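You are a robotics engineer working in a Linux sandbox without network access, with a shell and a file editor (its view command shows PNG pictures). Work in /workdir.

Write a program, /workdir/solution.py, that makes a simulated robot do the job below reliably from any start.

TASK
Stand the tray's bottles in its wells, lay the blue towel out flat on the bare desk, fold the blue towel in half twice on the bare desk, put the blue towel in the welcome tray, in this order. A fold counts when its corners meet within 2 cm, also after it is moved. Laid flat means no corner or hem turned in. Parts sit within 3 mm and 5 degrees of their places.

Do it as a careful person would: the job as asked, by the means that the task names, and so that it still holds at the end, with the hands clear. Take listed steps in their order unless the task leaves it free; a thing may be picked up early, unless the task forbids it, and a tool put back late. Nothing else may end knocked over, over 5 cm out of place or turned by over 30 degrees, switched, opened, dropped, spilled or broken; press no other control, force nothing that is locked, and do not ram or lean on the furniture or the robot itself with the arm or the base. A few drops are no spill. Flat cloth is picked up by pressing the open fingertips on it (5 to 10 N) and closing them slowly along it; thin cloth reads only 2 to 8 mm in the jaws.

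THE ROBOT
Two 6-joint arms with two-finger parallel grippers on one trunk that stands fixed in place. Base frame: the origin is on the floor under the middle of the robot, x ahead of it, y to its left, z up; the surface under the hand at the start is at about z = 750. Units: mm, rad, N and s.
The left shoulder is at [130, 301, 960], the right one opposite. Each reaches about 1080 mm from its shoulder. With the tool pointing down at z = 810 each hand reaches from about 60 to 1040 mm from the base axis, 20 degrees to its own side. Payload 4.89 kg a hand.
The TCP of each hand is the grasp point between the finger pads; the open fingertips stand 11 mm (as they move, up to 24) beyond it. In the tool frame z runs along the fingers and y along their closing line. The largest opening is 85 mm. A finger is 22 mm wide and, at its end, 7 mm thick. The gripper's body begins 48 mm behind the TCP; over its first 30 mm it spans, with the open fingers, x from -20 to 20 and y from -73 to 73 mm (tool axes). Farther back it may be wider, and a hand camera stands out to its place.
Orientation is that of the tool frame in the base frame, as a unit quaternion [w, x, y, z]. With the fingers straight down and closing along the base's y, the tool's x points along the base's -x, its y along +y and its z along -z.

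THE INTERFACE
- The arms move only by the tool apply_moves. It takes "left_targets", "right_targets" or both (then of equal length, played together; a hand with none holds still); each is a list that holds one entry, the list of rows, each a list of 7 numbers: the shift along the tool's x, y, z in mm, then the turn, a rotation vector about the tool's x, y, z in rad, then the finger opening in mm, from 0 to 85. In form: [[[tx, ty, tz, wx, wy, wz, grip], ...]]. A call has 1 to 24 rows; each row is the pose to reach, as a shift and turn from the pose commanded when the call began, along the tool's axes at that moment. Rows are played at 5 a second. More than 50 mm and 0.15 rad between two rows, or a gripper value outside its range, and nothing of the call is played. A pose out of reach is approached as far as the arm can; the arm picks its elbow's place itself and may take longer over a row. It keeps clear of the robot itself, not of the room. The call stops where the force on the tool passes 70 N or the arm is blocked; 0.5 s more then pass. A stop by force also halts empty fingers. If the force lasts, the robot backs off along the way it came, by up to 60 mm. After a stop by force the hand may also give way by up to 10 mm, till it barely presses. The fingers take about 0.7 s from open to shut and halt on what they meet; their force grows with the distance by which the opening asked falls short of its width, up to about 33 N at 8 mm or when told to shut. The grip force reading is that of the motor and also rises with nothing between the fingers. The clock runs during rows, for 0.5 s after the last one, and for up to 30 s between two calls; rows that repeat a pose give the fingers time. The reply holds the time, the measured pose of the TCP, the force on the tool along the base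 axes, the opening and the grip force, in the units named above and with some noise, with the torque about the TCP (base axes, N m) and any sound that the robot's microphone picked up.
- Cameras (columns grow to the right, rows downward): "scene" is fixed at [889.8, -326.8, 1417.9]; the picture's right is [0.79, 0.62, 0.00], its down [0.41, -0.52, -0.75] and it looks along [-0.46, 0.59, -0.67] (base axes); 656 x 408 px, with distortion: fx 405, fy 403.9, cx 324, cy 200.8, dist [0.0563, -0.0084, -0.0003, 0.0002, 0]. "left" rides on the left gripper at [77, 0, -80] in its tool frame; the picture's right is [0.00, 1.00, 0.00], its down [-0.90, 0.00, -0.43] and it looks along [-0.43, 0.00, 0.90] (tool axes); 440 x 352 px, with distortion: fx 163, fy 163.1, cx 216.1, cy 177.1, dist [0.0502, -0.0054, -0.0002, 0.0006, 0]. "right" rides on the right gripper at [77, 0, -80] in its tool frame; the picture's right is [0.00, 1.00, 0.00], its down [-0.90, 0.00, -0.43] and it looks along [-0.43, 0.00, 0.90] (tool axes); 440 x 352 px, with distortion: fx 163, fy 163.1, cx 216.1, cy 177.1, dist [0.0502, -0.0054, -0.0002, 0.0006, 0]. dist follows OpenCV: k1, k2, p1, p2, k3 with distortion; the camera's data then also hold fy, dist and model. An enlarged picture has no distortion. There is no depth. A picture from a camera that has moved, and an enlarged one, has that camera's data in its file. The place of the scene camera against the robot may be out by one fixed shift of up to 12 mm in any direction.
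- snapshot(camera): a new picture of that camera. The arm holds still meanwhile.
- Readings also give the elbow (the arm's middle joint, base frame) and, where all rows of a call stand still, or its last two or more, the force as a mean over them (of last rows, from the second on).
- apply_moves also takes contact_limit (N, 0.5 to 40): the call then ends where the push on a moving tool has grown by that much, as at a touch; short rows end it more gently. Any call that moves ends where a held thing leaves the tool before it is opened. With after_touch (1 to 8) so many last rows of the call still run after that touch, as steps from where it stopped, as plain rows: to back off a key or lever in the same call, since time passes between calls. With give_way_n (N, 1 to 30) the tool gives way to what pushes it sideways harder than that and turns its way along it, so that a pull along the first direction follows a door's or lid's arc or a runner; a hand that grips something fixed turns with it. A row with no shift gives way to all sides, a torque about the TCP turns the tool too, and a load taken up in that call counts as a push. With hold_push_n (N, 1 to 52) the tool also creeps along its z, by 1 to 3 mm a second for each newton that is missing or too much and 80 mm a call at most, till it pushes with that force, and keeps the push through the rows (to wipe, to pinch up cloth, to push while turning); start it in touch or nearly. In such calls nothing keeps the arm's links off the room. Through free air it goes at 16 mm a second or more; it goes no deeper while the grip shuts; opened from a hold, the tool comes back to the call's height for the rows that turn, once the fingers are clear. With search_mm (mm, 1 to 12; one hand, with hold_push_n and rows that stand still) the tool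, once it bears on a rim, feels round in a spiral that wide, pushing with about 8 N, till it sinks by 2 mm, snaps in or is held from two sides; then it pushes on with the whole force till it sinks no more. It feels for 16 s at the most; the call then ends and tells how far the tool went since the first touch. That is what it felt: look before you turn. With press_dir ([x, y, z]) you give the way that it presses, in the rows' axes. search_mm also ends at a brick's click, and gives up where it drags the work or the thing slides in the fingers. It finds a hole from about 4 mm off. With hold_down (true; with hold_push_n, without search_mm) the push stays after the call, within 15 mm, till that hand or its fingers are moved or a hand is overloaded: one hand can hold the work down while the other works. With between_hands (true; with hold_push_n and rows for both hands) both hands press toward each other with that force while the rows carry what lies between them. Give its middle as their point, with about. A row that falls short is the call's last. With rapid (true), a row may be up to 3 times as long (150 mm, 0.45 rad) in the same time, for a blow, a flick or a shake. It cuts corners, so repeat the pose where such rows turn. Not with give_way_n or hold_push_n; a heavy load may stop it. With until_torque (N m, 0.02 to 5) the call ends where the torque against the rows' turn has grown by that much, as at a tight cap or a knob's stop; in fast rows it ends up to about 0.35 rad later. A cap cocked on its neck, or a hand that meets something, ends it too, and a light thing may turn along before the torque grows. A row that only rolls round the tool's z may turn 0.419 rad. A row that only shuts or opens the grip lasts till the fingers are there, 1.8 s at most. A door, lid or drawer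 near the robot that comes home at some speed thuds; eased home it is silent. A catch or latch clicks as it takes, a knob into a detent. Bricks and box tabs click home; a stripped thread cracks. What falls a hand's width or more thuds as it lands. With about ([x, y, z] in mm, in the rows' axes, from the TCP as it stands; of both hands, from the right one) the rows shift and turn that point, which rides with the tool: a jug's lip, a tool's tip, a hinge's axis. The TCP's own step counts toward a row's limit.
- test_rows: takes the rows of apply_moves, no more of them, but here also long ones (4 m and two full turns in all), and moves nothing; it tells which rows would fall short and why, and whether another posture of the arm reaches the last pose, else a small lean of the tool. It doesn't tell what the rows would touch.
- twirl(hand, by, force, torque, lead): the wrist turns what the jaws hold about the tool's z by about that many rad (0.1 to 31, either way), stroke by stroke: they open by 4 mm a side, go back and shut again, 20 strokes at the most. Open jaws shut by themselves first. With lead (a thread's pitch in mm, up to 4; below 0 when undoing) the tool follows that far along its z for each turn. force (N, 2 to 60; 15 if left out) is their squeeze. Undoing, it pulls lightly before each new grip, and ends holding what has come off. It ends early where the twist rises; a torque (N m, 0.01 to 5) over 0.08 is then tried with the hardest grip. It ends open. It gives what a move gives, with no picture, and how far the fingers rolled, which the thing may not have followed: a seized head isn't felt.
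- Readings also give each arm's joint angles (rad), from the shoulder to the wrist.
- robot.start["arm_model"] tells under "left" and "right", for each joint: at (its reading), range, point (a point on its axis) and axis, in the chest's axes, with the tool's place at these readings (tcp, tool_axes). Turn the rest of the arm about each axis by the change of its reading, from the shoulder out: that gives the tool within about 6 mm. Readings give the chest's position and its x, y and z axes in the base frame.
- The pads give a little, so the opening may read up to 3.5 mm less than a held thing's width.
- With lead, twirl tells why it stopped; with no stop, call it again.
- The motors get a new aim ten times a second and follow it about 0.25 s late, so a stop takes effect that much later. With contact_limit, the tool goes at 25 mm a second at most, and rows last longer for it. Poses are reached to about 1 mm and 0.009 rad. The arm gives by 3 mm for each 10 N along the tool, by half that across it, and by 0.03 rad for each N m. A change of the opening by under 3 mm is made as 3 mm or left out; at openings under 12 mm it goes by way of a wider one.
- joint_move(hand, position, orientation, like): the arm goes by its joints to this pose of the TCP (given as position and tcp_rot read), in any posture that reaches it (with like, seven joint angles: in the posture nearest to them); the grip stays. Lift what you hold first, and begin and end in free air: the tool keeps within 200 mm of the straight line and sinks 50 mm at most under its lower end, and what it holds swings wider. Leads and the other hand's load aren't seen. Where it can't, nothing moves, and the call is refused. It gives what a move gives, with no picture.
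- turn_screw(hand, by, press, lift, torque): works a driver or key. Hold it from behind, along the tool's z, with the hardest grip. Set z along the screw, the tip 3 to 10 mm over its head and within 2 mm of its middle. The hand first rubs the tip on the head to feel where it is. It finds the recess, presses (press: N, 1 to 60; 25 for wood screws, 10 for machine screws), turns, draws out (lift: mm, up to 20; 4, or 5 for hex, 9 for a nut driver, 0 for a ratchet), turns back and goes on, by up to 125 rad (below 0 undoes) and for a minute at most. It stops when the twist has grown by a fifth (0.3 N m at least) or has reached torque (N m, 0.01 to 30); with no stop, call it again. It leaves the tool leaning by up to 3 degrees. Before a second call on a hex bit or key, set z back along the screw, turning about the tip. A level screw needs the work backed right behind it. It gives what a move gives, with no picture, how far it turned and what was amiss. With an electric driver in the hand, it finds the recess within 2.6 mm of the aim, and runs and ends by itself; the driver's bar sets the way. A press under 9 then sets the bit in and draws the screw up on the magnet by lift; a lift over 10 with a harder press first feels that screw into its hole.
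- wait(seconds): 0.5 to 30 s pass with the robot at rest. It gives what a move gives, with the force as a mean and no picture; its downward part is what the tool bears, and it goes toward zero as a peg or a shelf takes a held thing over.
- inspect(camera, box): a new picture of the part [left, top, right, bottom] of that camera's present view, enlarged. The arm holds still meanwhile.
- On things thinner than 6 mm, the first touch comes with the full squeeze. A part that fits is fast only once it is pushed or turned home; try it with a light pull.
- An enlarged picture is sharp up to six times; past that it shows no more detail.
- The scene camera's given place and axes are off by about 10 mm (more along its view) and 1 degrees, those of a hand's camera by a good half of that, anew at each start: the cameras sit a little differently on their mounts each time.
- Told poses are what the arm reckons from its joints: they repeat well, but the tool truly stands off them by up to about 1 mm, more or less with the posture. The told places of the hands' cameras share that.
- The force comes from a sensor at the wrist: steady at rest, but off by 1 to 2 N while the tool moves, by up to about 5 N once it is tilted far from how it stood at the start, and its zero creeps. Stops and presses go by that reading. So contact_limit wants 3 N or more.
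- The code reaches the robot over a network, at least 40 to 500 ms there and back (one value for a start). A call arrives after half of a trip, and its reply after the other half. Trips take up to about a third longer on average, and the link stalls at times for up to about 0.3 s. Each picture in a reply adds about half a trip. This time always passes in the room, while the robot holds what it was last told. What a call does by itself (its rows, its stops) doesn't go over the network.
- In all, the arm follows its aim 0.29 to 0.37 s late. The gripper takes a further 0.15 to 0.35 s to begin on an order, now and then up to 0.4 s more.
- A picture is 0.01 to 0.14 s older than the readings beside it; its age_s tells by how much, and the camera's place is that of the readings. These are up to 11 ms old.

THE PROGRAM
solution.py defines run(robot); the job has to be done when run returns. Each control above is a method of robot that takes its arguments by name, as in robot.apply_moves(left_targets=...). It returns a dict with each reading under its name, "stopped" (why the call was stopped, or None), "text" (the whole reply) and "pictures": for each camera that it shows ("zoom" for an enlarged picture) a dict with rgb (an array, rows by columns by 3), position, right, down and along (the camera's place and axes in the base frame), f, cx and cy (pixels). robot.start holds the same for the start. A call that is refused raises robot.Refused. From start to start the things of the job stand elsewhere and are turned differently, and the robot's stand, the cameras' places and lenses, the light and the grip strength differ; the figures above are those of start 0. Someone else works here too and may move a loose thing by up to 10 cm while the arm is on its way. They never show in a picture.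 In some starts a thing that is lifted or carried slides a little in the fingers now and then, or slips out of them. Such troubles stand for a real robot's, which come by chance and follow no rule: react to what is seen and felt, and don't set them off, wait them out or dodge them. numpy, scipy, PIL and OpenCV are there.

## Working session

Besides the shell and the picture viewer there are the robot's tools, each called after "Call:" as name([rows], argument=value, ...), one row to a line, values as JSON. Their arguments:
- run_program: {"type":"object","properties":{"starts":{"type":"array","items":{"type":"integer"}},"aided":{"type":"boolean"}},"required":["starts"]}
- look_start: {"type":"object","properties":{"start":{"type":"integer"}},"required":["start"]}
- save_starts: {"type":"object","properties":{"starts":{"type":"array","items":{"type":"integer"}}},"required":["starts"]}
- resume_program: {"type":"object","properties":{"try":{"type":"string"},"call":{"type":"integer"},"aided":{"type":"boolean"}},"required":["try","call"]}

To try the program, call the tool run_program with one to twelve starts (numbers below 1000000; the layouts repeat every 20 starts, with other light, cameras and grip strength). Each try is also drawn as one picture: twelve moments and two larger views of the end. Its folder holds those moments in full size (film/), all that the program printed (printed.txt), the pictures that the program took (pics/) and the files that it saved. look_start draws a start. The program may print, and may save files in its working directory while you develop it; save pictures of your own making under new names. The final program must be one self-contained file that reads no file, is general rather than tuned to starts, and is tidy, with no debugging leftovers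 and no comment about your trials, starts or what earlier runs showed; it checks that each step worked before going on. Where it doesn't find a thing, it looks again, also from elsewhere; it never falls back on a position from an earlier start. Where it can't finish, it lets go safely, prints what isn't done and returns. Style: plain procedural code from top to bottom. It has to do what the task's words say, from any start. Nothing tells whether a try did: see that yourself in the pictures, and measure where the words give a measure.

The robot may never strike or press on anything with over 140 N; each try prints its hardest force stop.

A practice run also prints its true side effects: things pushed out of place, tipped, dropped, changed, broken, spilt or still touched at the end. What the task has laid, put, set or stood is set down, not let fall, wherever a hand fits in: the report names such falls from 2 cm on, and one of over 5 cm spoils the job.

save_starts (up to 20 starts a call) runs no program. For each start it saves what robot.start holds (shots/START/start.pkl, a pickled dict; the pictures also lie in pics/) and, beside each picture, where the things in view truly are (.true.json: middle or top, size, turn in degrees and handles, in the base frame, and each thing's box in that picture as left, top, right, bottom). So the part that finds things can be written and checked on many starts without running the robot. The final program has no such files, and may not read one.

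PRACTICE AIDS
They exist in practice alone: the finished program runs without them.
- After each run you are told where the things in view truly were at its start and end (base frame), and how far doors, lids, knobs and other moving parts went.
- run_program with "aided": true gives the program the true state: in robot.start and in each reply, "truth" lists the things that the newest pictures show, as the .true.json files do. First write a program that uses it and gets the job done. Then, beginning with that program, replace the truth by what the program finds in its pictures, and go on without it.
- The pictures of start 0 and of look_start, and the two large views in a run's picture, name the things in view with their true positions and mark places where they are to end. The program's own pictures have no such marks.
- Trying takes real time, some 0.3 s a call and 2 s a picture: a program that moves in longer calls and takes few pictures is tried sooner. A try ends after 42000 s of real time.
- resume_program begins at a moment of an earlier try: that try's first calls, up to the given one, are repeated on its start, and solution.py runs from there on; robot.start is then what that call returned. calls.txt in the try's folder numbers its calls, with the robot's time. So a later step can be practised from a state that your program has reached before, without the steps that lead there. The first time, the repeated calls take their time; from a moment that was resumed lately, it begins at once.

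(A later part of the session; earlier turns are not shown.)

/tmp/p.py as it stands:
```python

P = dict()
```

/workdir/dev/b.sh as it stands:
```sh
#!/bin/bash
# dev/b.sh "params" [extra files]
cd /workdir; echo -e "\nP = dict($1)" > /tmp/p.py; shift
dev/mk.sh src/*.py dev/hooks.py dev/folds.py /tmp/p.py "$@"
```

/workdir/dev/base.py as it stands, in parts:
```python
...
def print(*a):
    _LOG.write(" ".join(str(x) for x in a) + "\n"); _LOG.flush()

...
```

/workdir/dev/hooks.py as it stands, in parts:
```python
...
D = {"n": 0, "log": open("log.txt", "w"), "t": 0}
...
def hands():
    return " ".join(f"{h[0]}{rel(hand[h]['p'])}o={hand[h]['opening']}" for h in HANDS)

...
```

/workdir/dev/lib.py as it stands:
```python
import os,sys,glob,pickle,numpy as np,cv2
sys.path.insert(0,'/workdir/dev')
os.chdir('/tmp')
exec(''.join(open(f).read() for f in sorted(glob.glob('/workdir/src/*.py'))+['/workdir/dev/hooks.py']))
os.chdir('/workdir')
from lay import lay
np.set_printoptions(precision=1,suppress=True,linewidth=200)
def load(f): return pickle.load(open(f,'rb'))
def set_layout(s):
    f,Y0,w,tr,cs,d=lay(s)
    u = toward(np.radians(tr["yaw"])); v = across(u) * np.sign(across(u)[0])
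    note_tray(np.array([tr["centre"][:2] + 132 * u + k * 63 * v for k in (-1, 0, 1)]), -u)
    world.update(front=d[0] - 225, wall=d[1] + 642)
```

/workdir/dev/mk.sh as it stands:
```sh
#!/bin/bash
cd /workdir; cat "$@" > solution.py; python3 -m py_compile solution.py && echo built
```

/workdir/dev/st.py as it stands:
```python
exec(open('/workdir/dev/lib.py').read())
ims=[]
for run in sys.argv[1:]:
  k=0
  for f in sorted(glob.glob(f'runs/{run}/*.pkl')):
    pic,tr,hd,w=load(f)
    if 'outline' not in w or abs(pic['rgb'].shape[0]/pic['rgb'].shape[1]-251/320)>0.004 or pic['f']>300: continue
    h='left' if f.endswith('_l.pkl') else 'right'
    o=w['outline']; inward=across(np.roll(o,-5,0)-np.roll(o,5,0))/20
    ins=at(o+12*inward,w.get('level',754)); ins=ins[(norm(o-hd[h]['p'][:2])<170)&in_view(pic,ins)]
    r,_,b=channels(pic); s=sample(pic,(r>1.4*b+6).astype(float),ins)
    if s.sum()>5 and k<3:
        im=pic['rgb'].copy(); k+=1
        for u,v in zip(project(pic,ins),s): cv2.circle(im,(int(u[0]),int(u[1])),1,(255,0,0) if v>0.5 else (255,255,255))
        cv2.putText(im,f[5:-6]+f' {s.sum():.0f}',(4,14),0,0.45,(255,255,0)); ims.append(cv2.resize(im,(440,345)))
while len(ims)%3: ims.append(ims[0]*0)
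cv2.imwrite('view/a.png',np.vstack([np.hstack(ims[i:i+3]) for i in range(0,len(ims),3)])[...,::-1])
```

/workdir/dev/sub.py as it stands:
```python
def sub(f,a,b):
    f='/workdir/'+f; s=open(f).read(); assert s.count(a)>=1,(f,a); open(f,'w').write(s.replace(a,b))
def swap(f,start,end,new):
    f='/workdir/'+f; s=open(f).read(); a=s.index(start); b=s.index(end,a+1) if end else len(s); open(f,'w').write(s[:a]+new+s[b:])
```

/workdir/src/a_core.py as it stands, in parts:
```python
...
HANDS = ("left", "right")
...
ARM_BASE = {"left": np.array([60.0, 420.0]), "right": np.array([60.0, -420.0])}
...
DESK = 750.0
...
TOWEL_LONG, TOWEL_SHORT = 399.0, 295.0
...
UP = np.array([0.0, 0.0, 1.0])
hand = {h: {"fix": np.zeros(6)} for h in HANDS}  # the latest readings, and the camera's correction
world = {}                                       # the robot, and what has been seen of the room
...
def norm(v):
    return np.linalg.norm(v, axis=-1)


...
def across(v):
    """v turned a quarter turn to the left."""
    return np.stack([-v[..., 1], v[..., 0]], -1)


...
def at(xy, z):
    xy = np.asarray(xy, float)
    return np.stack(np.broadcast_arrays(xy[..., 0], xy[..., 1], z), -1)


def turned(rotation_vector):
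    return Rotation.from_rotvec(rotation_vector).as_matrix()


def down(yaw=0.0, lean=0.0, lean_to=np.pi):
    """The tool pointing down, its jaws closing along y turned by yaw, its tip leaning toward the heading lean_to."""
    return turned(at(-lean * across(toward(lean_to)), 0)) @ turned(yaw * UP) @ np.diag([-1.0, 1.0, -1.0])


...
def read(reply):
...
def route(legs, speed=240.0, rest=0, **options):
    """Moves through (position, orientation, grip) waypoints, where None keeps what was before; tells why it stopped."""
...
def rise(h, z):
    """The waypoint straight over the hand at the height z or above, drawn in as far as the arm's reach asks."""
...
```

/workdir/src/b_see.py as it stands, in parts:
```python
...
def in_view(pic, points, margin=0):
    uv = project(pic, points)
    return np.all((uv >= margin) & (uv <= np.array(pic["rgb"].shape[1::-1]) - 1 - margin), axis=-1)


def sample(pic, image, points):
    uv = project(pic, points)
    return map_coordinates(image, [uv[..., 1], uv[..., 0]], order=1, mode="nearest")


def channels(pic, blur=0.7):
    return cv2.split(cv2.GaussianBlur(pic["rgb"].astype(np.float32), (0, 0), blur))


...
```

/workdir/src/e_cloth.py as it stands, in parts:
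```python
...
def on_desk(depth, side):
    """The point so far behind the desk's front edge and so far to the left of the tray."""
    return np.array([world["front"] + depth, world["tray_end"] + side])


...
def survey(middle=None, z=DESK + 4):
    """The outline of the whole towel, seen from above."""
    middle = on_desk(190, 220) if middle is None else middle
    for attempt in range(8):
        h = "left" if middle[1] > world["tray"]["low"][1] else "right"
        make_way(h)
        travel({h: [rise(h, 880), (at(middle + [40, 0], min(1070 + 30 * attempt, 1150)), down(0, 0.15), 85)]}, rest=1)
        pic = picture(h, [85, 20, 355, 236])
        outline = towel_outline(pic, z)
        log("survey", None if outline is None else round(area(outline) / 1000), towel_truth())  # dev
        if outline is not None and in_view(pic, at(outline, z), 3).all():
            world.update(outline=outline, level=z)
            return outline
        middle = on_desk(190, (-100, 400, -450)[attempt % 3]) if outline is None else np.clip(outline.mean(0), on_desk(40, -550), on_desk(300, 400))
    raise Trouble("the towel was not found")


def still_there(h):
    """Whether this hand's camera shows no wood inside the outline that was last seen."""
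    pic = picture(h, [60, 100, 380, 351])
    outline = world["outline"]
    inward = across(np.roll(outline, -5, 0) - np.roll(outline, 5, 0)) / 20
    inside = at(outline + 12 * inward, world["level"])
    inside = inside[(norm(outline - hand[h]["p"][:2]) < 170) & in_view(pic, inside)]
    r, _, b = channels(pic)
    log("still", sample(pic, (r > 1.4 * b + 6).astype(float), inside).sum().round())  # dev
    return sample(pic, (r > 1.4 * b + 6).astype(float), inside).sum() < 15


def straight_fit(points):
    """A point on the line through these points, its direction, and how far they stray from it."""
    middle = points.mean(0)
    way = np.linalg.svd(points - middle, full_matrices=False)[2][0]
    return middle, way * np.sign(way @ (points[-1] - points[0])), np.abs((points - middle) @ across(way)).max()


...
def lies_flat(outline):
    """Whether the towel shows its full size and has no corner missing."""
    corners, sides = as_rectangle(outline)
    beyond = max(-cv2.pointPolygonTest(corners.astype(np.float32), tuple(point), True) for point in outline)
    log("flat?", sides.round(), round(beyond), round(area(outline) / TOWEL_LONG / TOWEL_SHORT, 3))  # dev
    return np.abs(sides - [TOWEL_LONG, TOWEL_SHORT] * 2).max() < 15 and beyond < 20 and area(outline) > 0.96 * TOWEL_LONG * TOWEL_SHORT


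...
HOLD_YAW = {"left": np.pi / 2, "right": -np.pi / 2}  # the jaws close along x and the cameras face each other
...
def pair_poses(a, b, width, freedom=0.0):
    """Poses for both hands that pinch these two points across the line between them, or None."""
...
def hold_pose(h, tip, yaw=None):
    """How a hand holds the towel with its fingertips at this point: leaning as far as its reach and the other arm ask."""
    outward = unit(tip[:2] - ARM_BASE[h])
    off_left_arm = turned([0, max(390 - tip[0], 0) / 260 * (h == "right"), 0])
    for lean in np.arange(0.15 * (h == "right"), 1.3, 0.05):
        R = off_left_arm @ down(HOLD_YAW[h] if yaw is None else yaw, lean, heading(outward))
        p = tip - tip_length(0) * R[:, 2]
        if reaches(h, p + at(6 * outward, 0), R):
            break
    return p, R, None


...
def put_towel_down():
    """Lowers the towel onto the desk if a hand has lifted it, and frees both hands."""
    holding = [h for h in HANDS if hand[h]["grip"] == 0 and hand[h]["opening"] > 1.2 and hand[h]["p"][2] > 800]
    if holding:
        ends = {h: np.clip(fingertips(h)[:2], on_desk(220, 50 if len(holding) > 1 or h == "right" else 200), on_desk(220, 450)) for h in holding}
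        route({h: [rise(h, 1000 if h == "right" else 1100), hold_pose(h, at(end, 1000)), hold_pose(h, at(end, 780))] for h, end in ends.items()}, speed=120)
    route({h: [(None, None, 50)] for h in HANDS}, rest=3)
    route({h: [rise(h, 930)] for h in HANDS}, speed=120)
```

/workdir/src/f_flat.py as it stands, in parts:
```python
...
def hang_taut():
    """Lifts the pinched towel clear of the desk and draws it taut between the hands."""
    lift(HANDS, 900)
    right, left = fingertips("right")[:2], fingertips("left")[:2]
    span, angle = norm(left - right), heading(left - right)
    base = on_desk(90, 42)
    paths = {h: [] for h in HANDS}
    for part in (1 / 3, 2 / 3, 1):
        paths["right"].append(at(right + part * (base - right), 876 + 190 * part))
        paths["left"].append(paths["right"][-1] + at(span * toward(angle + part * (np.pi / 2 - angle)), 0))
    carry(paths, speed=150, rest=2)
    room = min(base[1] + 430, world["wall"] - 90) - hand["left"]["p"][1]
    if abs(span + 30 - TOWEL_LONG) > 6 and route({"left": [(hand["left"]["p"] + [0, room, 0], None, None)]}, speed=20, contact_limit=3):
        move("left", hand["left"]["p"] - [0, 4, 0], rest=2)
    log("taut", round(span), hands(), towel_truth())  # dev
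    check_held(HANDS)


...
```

View /workdir/view/a.png

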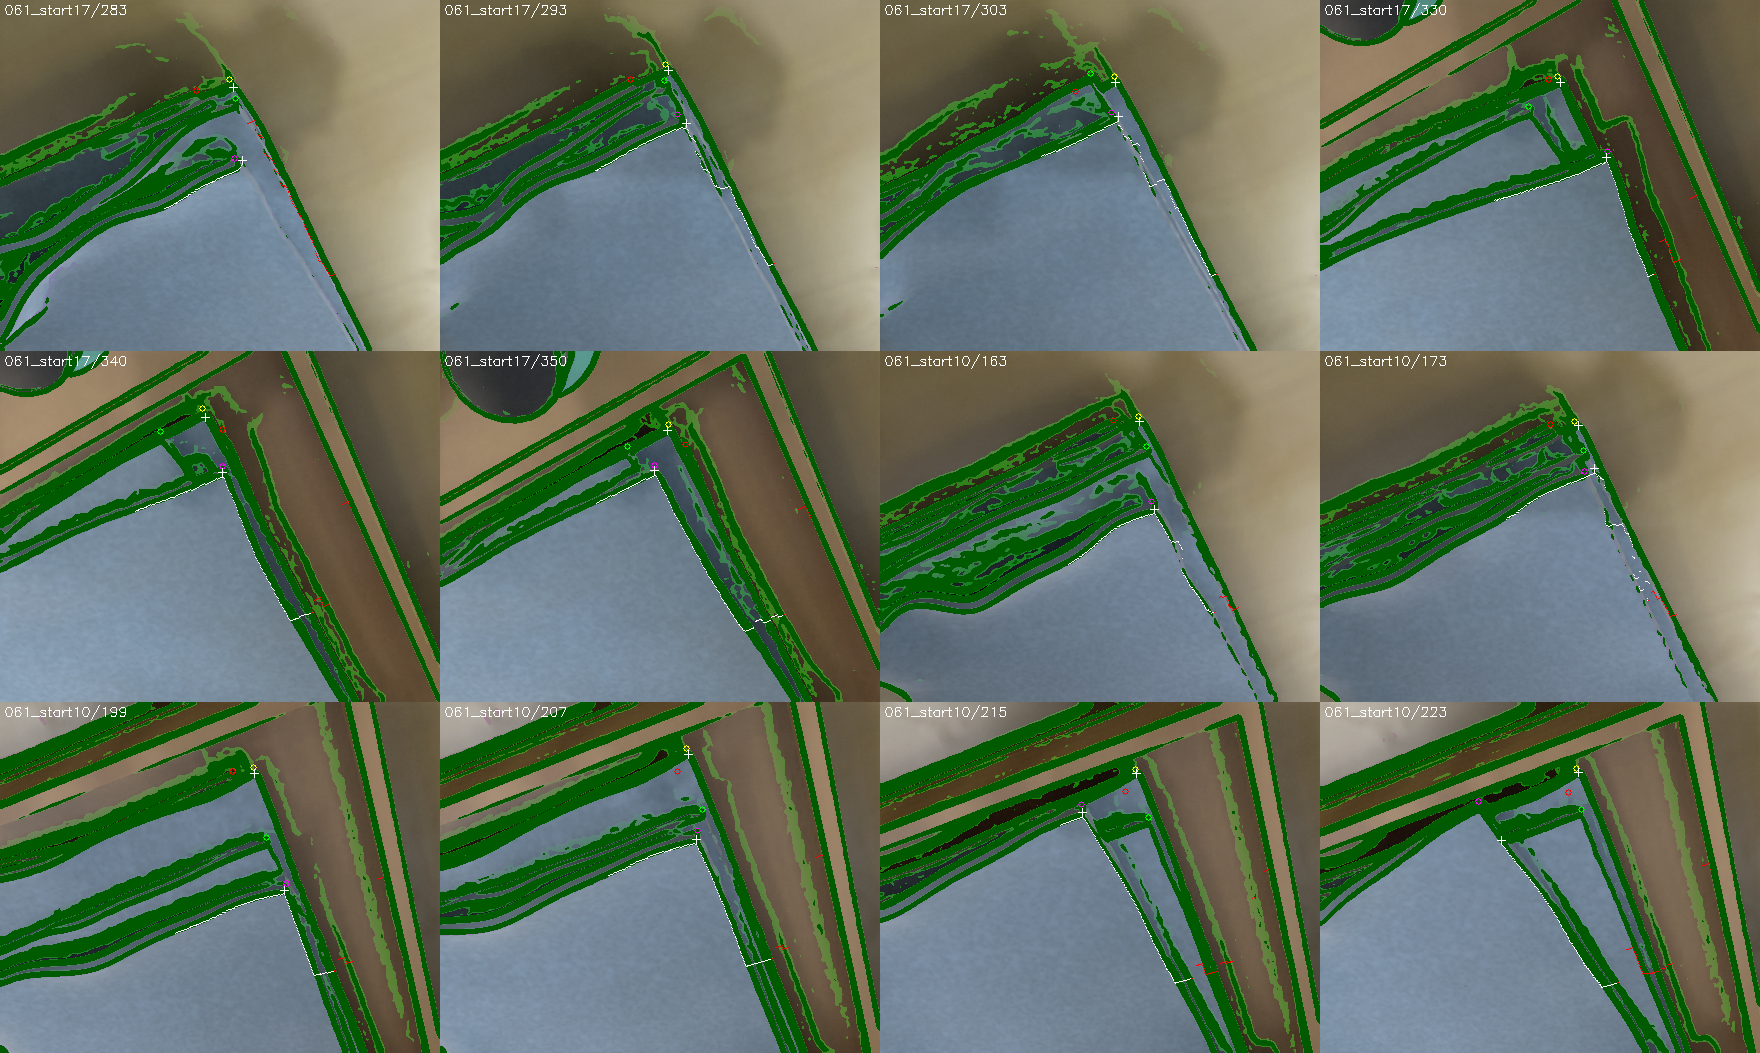

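```bash
cd /workdir && sed -i "s/ or abs(pic\['rgb'\].shape\[0\].*pic\['f'\]>300: continue/ or hd['left']['p'][2]>880 or pic['f']>250: continue/" dev/st.py && python3 dev/st.py 061_start1 061_start17 && echo ok
```

```text
ok
```

View /workdir/view/a.png

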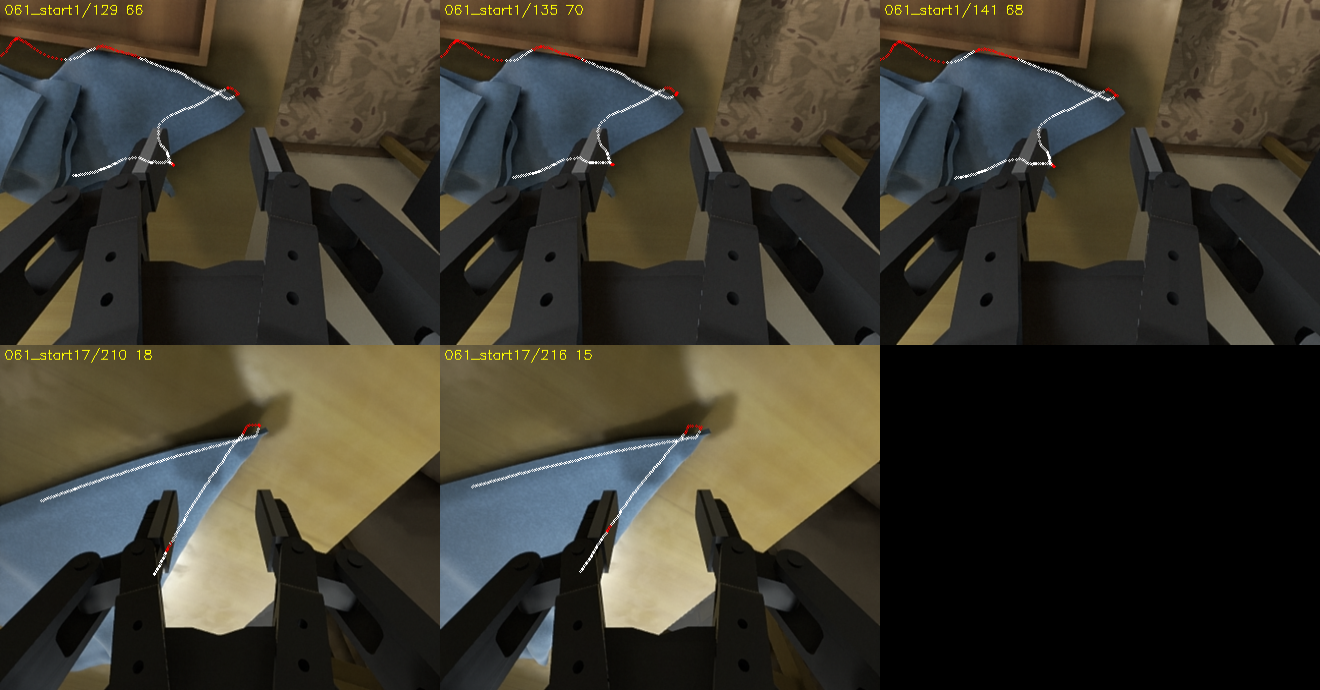

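```bash
cd /workdir && cat > /tmp/e.py <<'E'
exec(open('/workdir/dev/sub.py').read())
e='src/e_cloth.py'
swap(e,'def still_there','def straight_fit','''def still_there(h):
    """Whether this hand's camera shows no wood inside the outline that was last seen, at any height that the towel may have."""
    pic = picture(h, [60, 100, 380, 351])
    outline, eye, level = world["outline"], world["eye"], world["level"]
    inside = outline + 0.6 * across(np.roll(outline, -5, 0) - np.roll(outline, 5, 0))
    depths = np.array([cv2.pointPolygonTest(outline.astype(np.float32), tuple(point), True) for point in inside])
    inside = at(inside[(depths > 9) & (norm(outline - hand[h]["p"][:2]) < 170)], level)
    r, _, b = channels(pic)
    heights = np.arange(0, 80, 10) if level == DESK + 4 and not lies_flat(outline) else np.zeros(1)
    points = inside + (eye - inside) * heights[:, None, None] / (eye[2] - level)
    wood = (sample(pic, r - 1.4 * b, points) > 6) & in_view(pic, points)
    log("still", wood.all(0).sum())  # dev
    return wood.all(0).sum() < 20


''')
sub(e,'world.update(outline=outline, level=z)','world.update(outline=outline, level=z, eye=pic["position"])')
sub(e,'[rise(h, 1000 if h == "right" else 1100), hold_pose(h, at(end, 1000)), hold_pose(h, at(end, 780))]','[hold_pose(h, at(end, z)) for z in (1050, 780)]')
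sub(e,'390 - tip[0]','400 - tip[0]')
sub('src/f_flat.py','abs(span + 30 - TOWEL_LONG) > 6','abs(span + 30 - TOWEL_LONG) > 11')
E
python3 /tmp/e.py; python3 - <<'E'
exec(open('/workdir/dev/lib.py').read())
for run,n in (('061_start1',129),('061_start17',210)):
    pic,tr,hd,w=load(f'runs/{run}/{n}_l.pkl')
    prev=[f for f in sorted(glob.glob(f'runs/{run}/*_l.pkl')) if int(f[-9:-6])<n][-1]
    world.update(w); world['eye']=load(prev)[0]['position']; hand.update(hd)
    picture=lambda h,b: pic
    log=print
    print(still_there('left'))
E
cat > dev/r_q.py <<'E'

def run(robot):
    world["robot"] = robot
    read(robot.start)
    for h in HANDS:
        hand[h]["grip"] = 85
    world.update(pickle.load(open("/workdir/runs/061_start1/129_l.pkl", "rb"))[3])
    for front, Y0, span in ((340, 382, 380), (340, 382, 300), (340, 382, 200), (390, 322, 380), (390, 322, 220)):
        world.update(tray_end=Y0, front=front)
        sides = {"right": 42, "left": 42 + span}
        for X, z in ((90, 1066), (-33, 1066), (-33, 810 if Y0 > 350 else 850), (210, 800 if Y0 > 350 else 850), (62, 790 if Y0 > 350 else 850)):
            s = route({h: [hold_pose(h, at(on_desk(X, sides[h]), z))] for h in HANDS}, speed=120)
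            log(Y0, span, X, z, s, hands())
    world.update(tray_end=382, front=340)
    for a, b in (((25, 20), (25, 390)), ((25, 100), (25, 400)), ((25, 100), (200, 300)), ((60, 130), (250, 400)), ((25, 30), (200, 250)), ((60, 30), (60, 390))):
        poses = pair_poses(on_desk(*a), on_desk(*b), 36, 1.3)
        route({h: [hold_pose(h, at(on_desk(150, y), 950))] for h, y in (("right", 40), ("left", 380))})
        for dz in (120, 75):
            s = route({h: [(p + dz * UP, R, 36)] for h, (p, R) in poses.items()})
            log(a, b, dz, s, hands())
E
dev/b.sh "" dev/r_q.py
```

```text
flat? [219. 135. 181. 101.] 32 0.224
still 0
True
flat? [101. 409. 400. 295.] 6 0.615
still 0
True
built
```

Call:
run_program(starts=[1], aided=true)

```text
start 1: the program ran to its end; ended at 99 s after 46 calls; force stops 0; side effects: none; picture: runs/064_start1/film.png
truly, at the start (base frame, mm): welcome tray middle [497.0, 210.0, 764.0], turned -94.0 degrees; mouthwash bottle middle [485.0, 316.0, 798.0], turned -94.0 degrees; mouthwash bottle middle [525.0, 241.0, 798.0], turned -94.0 degrees; mouthwash bottle middle [479.0, 172.0, 798.0], turned -94.0 degrees; blue towel middle [519.0, 466.0, 772.0], its own corners [[527.0, 509.0, 753.0], [595.0, 401.0, 753.0], [514.0, 347.0, 790.0], [412.0, 546.0, 753.0]], 30% lying open; bare desk top [565.0, 294.0, 750.0], turned -90.0 degrees; welcome tray top [500.0, 243.0, 756.0], turned -94.0 degrees; white box middle [763.0, 50.0, 825.0], turned -93.0 degrees
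truly, at the end (base frame, mm): welcome tray middle [497.0, 210.0, 764.0], turned -94.0 degrees; mouthwash bottle middle [485.0, 316.0, 798.0], turned -94.0 degrees; mouthwash bottle middle [525.0, 241.0, 798.0], turned -94.0 degrees; mouthwash bottle middle [479.0, 172.0, 798.0], turned -94.0 degrees; blue towel middle [519.0, 466.0, 772.0], its own corners [[527.0, 509.0, 753.0], [595.0, 401.0, 753.0], [514.0, 347.0, 790.0], [412.0, 546.0, 753.0]], 30% lying open; bare desk top [565.0, 294.0, 750.0], turned -90.0 degrees; welcome tray top [500.0, 243.0, 756.0], turned -94.0 degrees
```

```bash
cd /workdir && grep -v "SHORT\| lag \|STOP" runs/064*/log.txt | cut -c1-200
```

```text
4 382 380 90 1066 None l[90,422,1090]o=85.3 r[87,35,1088]o=85.3
6 382 380 -33 1066 None l[-33,422,1090]o=85.3 r[-27,34,1089]o=85.3
8 382 380 -33 810 a hand fell short l[-33,422,1023]o=85.3 r[-27,35,1039]o=85.3
12 382 380 210 800 None l[211,421,825]o=85.3 r[206,35,822]o=85.3
14 382 380 62 790 None l[61,422,814]o=85.3 r[61,39,813]o=85.3
17 382 300 90 1066 None l[90,341,1090]o=85.3 r[86,34,1089]o=85.3
19 382 300 -33 1066 None l[-33,342,1090]o=85.3 r[-27,35,1088]o=85.3
22 382 300 -33 810 a hand fell short l[-34,342,985]o=85.3 r[-26,37,991]o=85.3
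26 382 300 210 800 None l[211,343,824]o=85.3 r[206,36,822]o=85.3
28 382 300 62 790 None l[62,341,814]o=85.3 r[60,40,812]o=85.3
31 382 200 90 1066 None l[90,242,1090]o=85.3 r[87,34,1089]o=85.3
33 382 200 -33 1066 None l[-33,242,1090]o=85.3 r[-27,36,1088]o=85.3
36 382 200 -33 810 a hand fell short l[-34,241,904]o=85.3 r[-26,37,927]o=85.3
40 382 200 210 800 None l[211,242,824]o=85.3 r[206,35,822]o=85.3
42 382 200 62 790 None l[61,242,813]o=85.3 r[61,38,814]o=85.3
45 322 380 90 1066 None l[90,422,1090]o=85.3 r[87,37,1089]o=85.3
47 322 380 -33 1066 None l[-33,422,1090]o=85.3 r[-30,39,1090]o=85.3
50 322 380 -33 850 None l[-33,423,874]o=85.3 r[-32,38,874]o=85.3
53 322 380 210 850 None l[210,421,875]o=85.3 r[207,38,873]o=85.3
55 322 380 62 850 None l[61,422,874]o=85.3 r[60,39,874]o=85.3
58 322 220 90 1066 None l[92,262,1090]o=85.3 r[88,37,1088]o=85.3
60 322 220 -33 1066 None l[-33,262,1090]o=85.3 r[-30,38,1090]o=85.3
63 322 220 -33 850 None l[-33,263,874]o=85.3 r[-31,39,874]o=85.3
66 322 220 210 850 None l[210,262,875]o=85.3 r[207,37,872]o=85.3
68 322 220 62 850 None l[61,262,874]o=85.3 r[60,39,874]o=85.3
72 (25, 20) (25, 390) 120 None l[25,390,893]o=35.9 r[26,20,892]o=36.3
73 (25, 20) (25, 390) 75 None l[25,390,848]o=35.9 r[25,21,848]o=36.3
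77 (25, 100) (25, 400) 120 None l[25,400,892]o=35.9 r[25,95,894]o=36.3
78 (25, 100) (25, 400) 75 None l[25,400,848]o=35.9 r[26,95,850]o=36.3
84 (25, 100) (200, 300) 120 None l[200,300,893]o=35.9 r[26,95,894]o=36.3
85 (25, 100) (200, 300) 75 None l[201,300,847]o=35.9 r[25,95,851]o=36.3
89 (60, 130) (250, 400) 120 None l[251,400,892]o=35.9 r[60,122,895]o=36.3
90 (60, 130) (250, 400) 75 None l[250,401,848]o=35.9 r[59,122,850]o=36.3
94 (25, 30) (200, 250) 120 None l[199,250,892]o=35.9 r[25,30,893]o=36.3
95 (25, 30) (200, 250) 75 None l[201,250,848]o=35.9 r[25,30,848]o=36.3
98 (60, 30) (60, 390) 120 None l[60,390,892]o=35.9 r[59,30,893]o=36.3
99 (60, 30) (60, 390) 75 None l[59,390,848]o=35.9 r[61,30,848]o=36.3
```

```bash
cd /workdir && cat > /tmp/e.py <<'E'
exec(open('/workdir/dev/sub.py').read())
sub('src/e_cloth.py','max(400 - tip[0], 0) / 260','max(345 - norm(tip[:2] - ARM_BASE["left"]), 0) / 180')
sub('dev/r_q.py',', (390, 322, 380), (390, 322, 220))',', (390, 322, 390), (335, 386, 395))')
swap('dev/r_q.py','    world.update(tray_end=382, front=340)',None,'')
E
python3 /tmp/e.py; dev/b.sh "" dev/r_q.py
```

```text
built
```

Call:
run_program(starts=[1], aided=true)

```text
start 1: the program ran to its end; ended at 67 s after 27 calls; force stops 0; side effects: none; picture: runs/065_start1/film.png
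truly, at the start (base frame, mm): welcome tray middle [497.0, 210.0, 764.0], turned -94.0 degrees; mouthwash bottle middle [485.0, 316.0, 798.0], turned -94.0 degrees; mouthwash bottle middle [525.0, 241.0, 798.0], turned -94.0 degrees; mouthwash bottle middle [479.0, 172.0, 798.0], turned -94.0 degrees; blue towel middle [519.0, 466.0, 772.0], its own corners [[527.0, 509.0, 753.0], [595.0, 401.0, 753.0], [514.0, 347.0, 790.0], [412.0, 546.0, 753.0]], 30% lying open; bare desk top [565.0, 294.0, 750.0], turned -90.0 degrees; welcome tray top [500.0, 243.0, 756.0], turned -94.0 degrees; white box middle [763.0, 50.0, 825.0], turned -93.0 degrees
truly, at the end (base frame, mm): welcome tray middle [497.0, 210.0, 764.0], turned -94.0 degrees; mouthwash bottle middle [485.0, 316.0, 798.0], turned -94.0 degrees; mouthwash bottle middle [525.0, 241.0, 798.0], turned -94.0 degrees; mouthwash bottle middle [479.0, 172.0, 798.0], turned -94.0 degrees; blue towel middle [519.0, 466.0, 772.0], its own corners [[527.0, 509.0, 753.0], [595.0, 401.0, 753.0], [514.0, 347.0, 790.0], [412.0, 546.0, 753.0]], 30% lying open; bare desk top [565.0, 294.0, 750.0], turned -90.0 degrees; welcome tray top [500.0, 243.0, 756.0], turned -94.0 degrees
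```

```bash
cd /workdir && grep -v "SHORT\| lag \|STOP" runs/065*/log.txt | cut -c1-200 | grep -v None
```

```text
8 382 380 -33 810 a hand fell short l[-33,422,1024]o=85.3 r[-24,35,1018]o=85.3
61 386 395 -33 810 a hand fell short l[-33,438,1021]o=85.3 r[-22,35,1032]o=85.3
```

```bash
cd /workdir && cat > dev/r_q.py <<'E'

def pose(h, tip, lx, ly):
    R = turned([ly, lx, 0]) @ down(HOLD_YAW[h])
    return tip - 24 * R[:, 2], R, None

def run(robot):
    world["robot"] = robot
    read(robot.start)
    for h in HANDS:
        hand[h]["grip"] = 85
    world.update(pickle.load(open("/workdir/runs/061_start1/129_l.pkl", "rb"))[3])
    world.update(tray_end=384, front=337)
    sides = {"right": 42, "left": 42 + 390}
    for k, (r, l) in enumerate((((0.5, 0.3), (0, 0)), ((0.3, 0.5), (0, 0)), ((0.0, 0.6), (0, 0)), ((0.3, 0.7), (0, 0)), ((0.3, 0.3), (0.3, 0)), ((0.3, 0.3), (0, 0.3)), ((0.3, 0.3), (0.3, 0.3)), ((0.4, 0.4), (0.2, 0.2)), ((0.2, 0.3), (0.2, 0.3)))):
        L = {"left": l, "right": r}
        route({h: [hold_pose(h, at(on_desk(90, sides[h]), 1066))] for h in HANDS})
        for X, z in ((-33, 1066), (-33, 810)):
            s = route({h: [pose(h, at(on_desk(X, sides[h]), z), *L[h])] for h in HANDS}, speed=120)
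            if s: break
        log(r, l, z, s, hands(), D["last"]["left_elbow"], D["last"]["right_elbow"])
        if s and k == 0:
            t = robot.test_rows(**{h + "_targets": [[[*(hand[h]["R"].T @ [0, 0, -100]).tolist(), 0, 0, 0, 85]]] for h in HANDS})
            log(t["text"][:700])
E
dev/b.sh "" dev/r_q.py
```

```text
built
```

Call:
run_program(starts=[1], aided=true)

```text
start 1: the program ran to its end; ended at 62 s after 38 calls; force stops 0; side effects: none; picture: runs/066_start1/film.png
truly, at the start (base frame, mm): welcome tray middle [497.0, 210.0, 764.0], turned -94.0 degrees; mouthwash bottle middle [485.0, 316.0, 798.0], turned -94.0 degrees; mouthwash bottle middle [525.0, 241.0, 798.0], turned -94.0 degrees; mouthwash bottle middle [479.0, 172.0, 798.0], turned -94.0 degrees; blue towel middle [519.0, 466.0, 772.0], its own corners [[527.0, 509.0, 753.0], [595.0, 401.0, 753.0], [514.0, 347.0, 790.0], [412.0, 546.0, 753.0]], 30% lying open; bare desk top [565.0, 294.0, 750.0], turned -90.0 degrees; welcome tray top [500.0, 243.0, 756.0], turned -94.0 degrees; white box middle [763.0, 50.0, 825.0], turned -93.0 degrees
truly, at the end (base frame, mm): welcome tray middle [497.0, 210.0, 764.0], turned -94.0 degrees; mouthwash bottle middle [485.0, 316.0, 798.0], turned -94.0 degrees; mouthwash bottle middle [525.0, 241.0, 798.0], turned -94.0 degrees; mouthwash bottle middle [479.0, 172.0, 798.0], turned -94.0 degrees; blue towel middle [519.0, 466.0, 772.0], its own corners [[527.0, 509.0, 753.0], [595.0, 401.0, 753.0], [514.0, 347.0, 790.0], [412.0, 546.0, 753.0]], 30% lying open; bare desk top [565.0, 294.0, 750.0], turned -90.0 degrees; welcome tray top [500.0, 243.0, 756.0], turned -94.0 degrees
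```

```bash
cd /workdir && grep -v "SHORT\| lag \|STOP" runs/066*/log.txt | cut -c1-600
```

```text
10 (0.5, 0.3) (0, 0) 810 a hand fell short l[-34,432,1022]o=85.3 r[-21,36,1025]o=85.3 [59.9, 391.1, 1383.9] [256.0, -123.9, 1193.0]
10 left hand would fall short: row 1 (row 1: the arm would meet the other arm; short by 90.0 mm and 0.0 rad; no clear posture reaches the last pose from here; it does with the tool turned by [0.0, 0.262, 0.0] rad about the base axes)
right hand would fall short: row 1 (row 1: the arm would meet the other arm; short by 90.0 mm and 0.0 rad; no clear posture reaches the last pose from here; it does with the tool turned by [0.349, 0.384, -0.07] rad about the base axes)
16 (0.3, 0.5) (0, 0) 810 a hand fell short l[-33,432,1043]o=85.3 r[-26,30,1052]o=85.3 [58.1, 385.8, 1384.1] [215.0, -174.1, 1269.9]
24 (0.0, 0.6) (0, 0) 810 a hand fell short l[-32,432,1079]o=85.3 r[-26,28,1083]o=85.3 [56.0, 378.1, 1383.1] [183.0, -194.0, 1299.0]
30 (0.3, 0.7) (0, 0) 810 a hand fell short l[-34,432,1055]o=85.3 r[-27,27,1054]o=85.3 [57.1, 381.9, 1382.9] [210.0, -196.9, 1290.0]
37 (0.3, 0.3) (0.3, 0) 810 a hand fell short l[-26,432,997]o=85.3 r[-26,34,1006]o=85.3 [77.8, 442.9, 1384.0] [228.0, -136.8, 1229.1]
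44 (0.3, 0.3) (0, 0.3) 810 a hand fell short l[-33,425,1004]o=85.3 r[-26,35,1016]o=85.3 [44.9, 349.8, 1379.0] [229.1, -137.0, 1228.0]
50 (0.3, 0.3) (0.3, 0.3) 810 a hand fell short l[-26,425,971]o=85.3 r[-26,35,981]o=85.3 [66.0, 416.1, 1385.0] [228.9, -134.1, 1225.0]
56 (0.4, 0.4) (0.2, 0.2) 810 a hand fell short l[-28,427,972]o=85.3 r[-25,34,991]o=85.3 [63.2, 409.0, 1385.0] [234.9, -149.2, 1236.0]
62 (0.2, 0.3) (0.2, 0.3) 810 a hand fell short l[-28,425,995]o=85.3 r[-28,35,1007]o=85.3 [53.0, 387.0, 1384.0] [217.1, -139.1, 1237.0]
```

```bash
cd /workdir && python3 - <<'E'
exec(open('/workdir/dev/sub.py').read())
swap('dev/r_q.py','enumerate(','\n','enumerate((((0.55, 0.2), (0.55, 0)), ((0.7, 0.2), (0.35, 0)), ((0.7, 0.2), (0.7, 0)), ((0.85, 0.2), (0, 0)), ((0.55, 0.3), (0.55, 0.3)), ((0.7, 0.4), (0.4, 0.0)))):')
E
dev/b.sh "" dev/r_q.py
```

```text
built
```

Call:
run_program(starts=[1], aided=true)

```text
start 1: the program ran to its end; ended at 31 s after 19 calls; force stops 0; side effects: none; picture: runs/067_start1/film.png
truly, at the start (base frame, mm): welcome tray middle [497.0, 210.0, 764.0], turned -94.0 degrees; mouthwash bottle middle [485.0, 316.0, 798.0], turned -94.0 degrees; mouthwash bottle middle [525.0, 241.0, 798.0], turned -94.0 degrees; mouthwash bottle middle [479.0, 172.0, 798.0], turned -94.0 degrees; blue towel middle [519.0, 466.0, 772.0], its own corners [[527.0, 509.0, 753.0], [595.0, 401.0, 753.0], [514.0, 347.0, 790.0], [412.0, 546.0, 753.0]], 30% lying open; bare desk top [565.0, 294.0, 750.0], turned -90.0 degrees; welcome tray top [500.0, 243.0, 756.0], turned -94.0 degrees; white box middle [763.0, 50.0, 825.0], turned -93.0 degrees
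truly, at the end (base frame, mm): welcome tray middle [497.0, 210.0, 764.0], turned -94.0 degrees; mouthwash bottle middle [485.0, 316.0, 798.0], turned -94.0 degrees; mouthwash bottle middle [525.0, 241.0, 798.0], turned -94.0 degrees; mouthwash bottle middle [479.0, 172.0, 798.0], turned -94.0 degrees; blue towel middle [519.0, 466.0, 772.0], its own corners [[527.0, 509.0, 753.0], [595.0, 401.0, 753.0], [514.0, 347.0, 790.0], [412.0, 546.0, 753.0]], 30% lying open; bare desk top [565.0, 294.0, 750.0], turned -90.0 degrees; welcome tray top [500.0, 243.0, 756.0], turned -94.0 degrees
```

```bash
cd /workdir && grep -v "SHORT\| lag \|STOP" runs/067*/log.txt | cut -c1-400
```

```text
6 (0.55, 0.2) (0.55, 0) 1066 a hand fell short l[35,432,1088]o=85.3 r[40,35,1087]o=85.3 [86.9, 454.2, 1382.7] [266.8, -97.1, 1143.8]
6 every row is in reach
10 (0.7, 0.2) (0.35, 0) 1066 a hand fell short l[40,432,1089]o=85.3 r[49,35,1086]o=85.3 [76.9, 438.9, 1384.1] [268.1, -100.9, 1149.1]
14 (0.7, 0.2) (0.7, 0) 1066 a hand fell short l[44,432,1087]o=85.3 r[49,34,1086]o=85.3 [93.9, 462.9, 1382.0] [267.1, -105.0, 1155.0]
18 (0.85, 0.2) (0, 0) 1066 a hand fell short l[44,432,1090]o=85.3 r[53,34,1085]o=85.3 [68.1, 419.8, 1385.0] [274.0, -100.1, 1140.0]
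24 (0.55, 0.3) (0.55, 0.3) 810 None l[-21,425,829]o=85.3 r[-22,36,830]o=85.3 [155.0, 546.2, 1355.0] [273.0, -107.0, 1153.0]
31 (0.7, 0.4) (0.4, 0.0) 810 None l[-25,431,832]o=85.3 r[-19,32,826]o=85.3 [131.0, 546.3, 1359.9] [286.9, -113.9, 1148.9]
```

```bash
cd /workdir && python3 - <<'E'
exec(open('/workdir/dev/sub.py').read())
sub('src/e_cloth.py','''off_left_arm = turned([0, max(345 - norm(tip[:2] - ARM_BASE["left"]), 0) / 180 * (h == "right"), 0])''','''off_shoulder = turned([0, max(345 - norm([tip[0], world["tray_end"] + 42] - ARM_BASE["left"]), 0) / 160, 0])''')
sub('src/e_cloth.py','off_left_arm','off_shoulder')
sub('src/e_cloth.py','its reach and the other arm ask','its reach asks, and off the left shoulder')
swap('dev/r_q.py','    world.update(tray_end=384',None,'''    for front, Y0, span in ((340, 382, 380), (340, 382, 200), (335, 386, 410), (346, 378, 400), (390, 322, 410), (390, 322, 200)):
        world.update(tray_end=Y0, front=front)
        sides = {"right": 42, "left": 42 + span}
        for X, z in ((90, 1066), (-33, 1066), (-33, 810), (90, 1066)):
            s = route({h: [hold_pose(h, at(on_desk(X, sides[h]), z))] for h in HANDS}, speed=120)
            log(Y0, span, X, z, s, hands())
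''')
E
dev/b.sh "" dev/r_q.py
```

```text
built
```

Call:
run_program(starts=[1], aided=true)

```text
start 1: the program ran to its end; ended at 60 s after 24 calls; force stops 0; side effects: none; picture: runs/068_start1/film.png
truly, at the start (base frame, mm): welcome tray middle [497.0, 210.0, 764.0], turned -94.0 degrees; mouthwash bottle middle [485.0, 316.0, 798.0], turned -94.0 degrees; mouthwash bottle middle [525.0, 241.0, 798.0], turned -94.0 degrees; mouthwash bottle middle [479.0, 172.0, 798.0], turned -94.0 degrees; blue towel middle [519.0, 466.0, 772.0], its own corners [[527.0, 509.0, 753.0], [595.0, 401.0, 753.0], [514.0, 347.0, 790.0], [412.0, 546.0, 753.0]], 30% lying open; bare desk top [565.0, 294.0, 750.0], turned -90.0 degrees; welcome tray top [500.0, 243.0, 756.0], turned -94.0 degrees; white box middle [763.0, 50.0, 825.0], turned -93.0 degrees
truly, at the end (base frame, mm): welcome tray middle [497.0, 210.0, 764.0], turned -94.0 degrees; mouthwash bottle middle [485.0, 316.0, 798.0], turned -94.0 degrees; mouthwash bottle middle [525.0, 241.0, 798.0], turned -94.0 degrees; mouthwash bottle middle [479.0, 172.0, 798.0], turned -94.0 degrees; blue towel middle [519.0, 466.0, 772.0], its own corners [[527.0, 509.0, 753.0], [595.0, 401.0, 753.0], [514.0, 347.0, 790.0], [412.0, 546.0, 753.0]], 30% lying open; bare desk top [565.0, 294.0, 750.0], turned -90.0 degrees; welcome tray top [500.0, 243.0, 756.0], turned -94.0 degrees
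```

```bash
cd /workdir && grep -c None runs/068*/log.txt; grep -v "SHORT\| lag \|STOP\|None" runs/068*/log.txt | cut -c1-400
```

```text
24
```

```bash
cd /workdir && dev/b.sh "impatience=3"
```

```text
built
```

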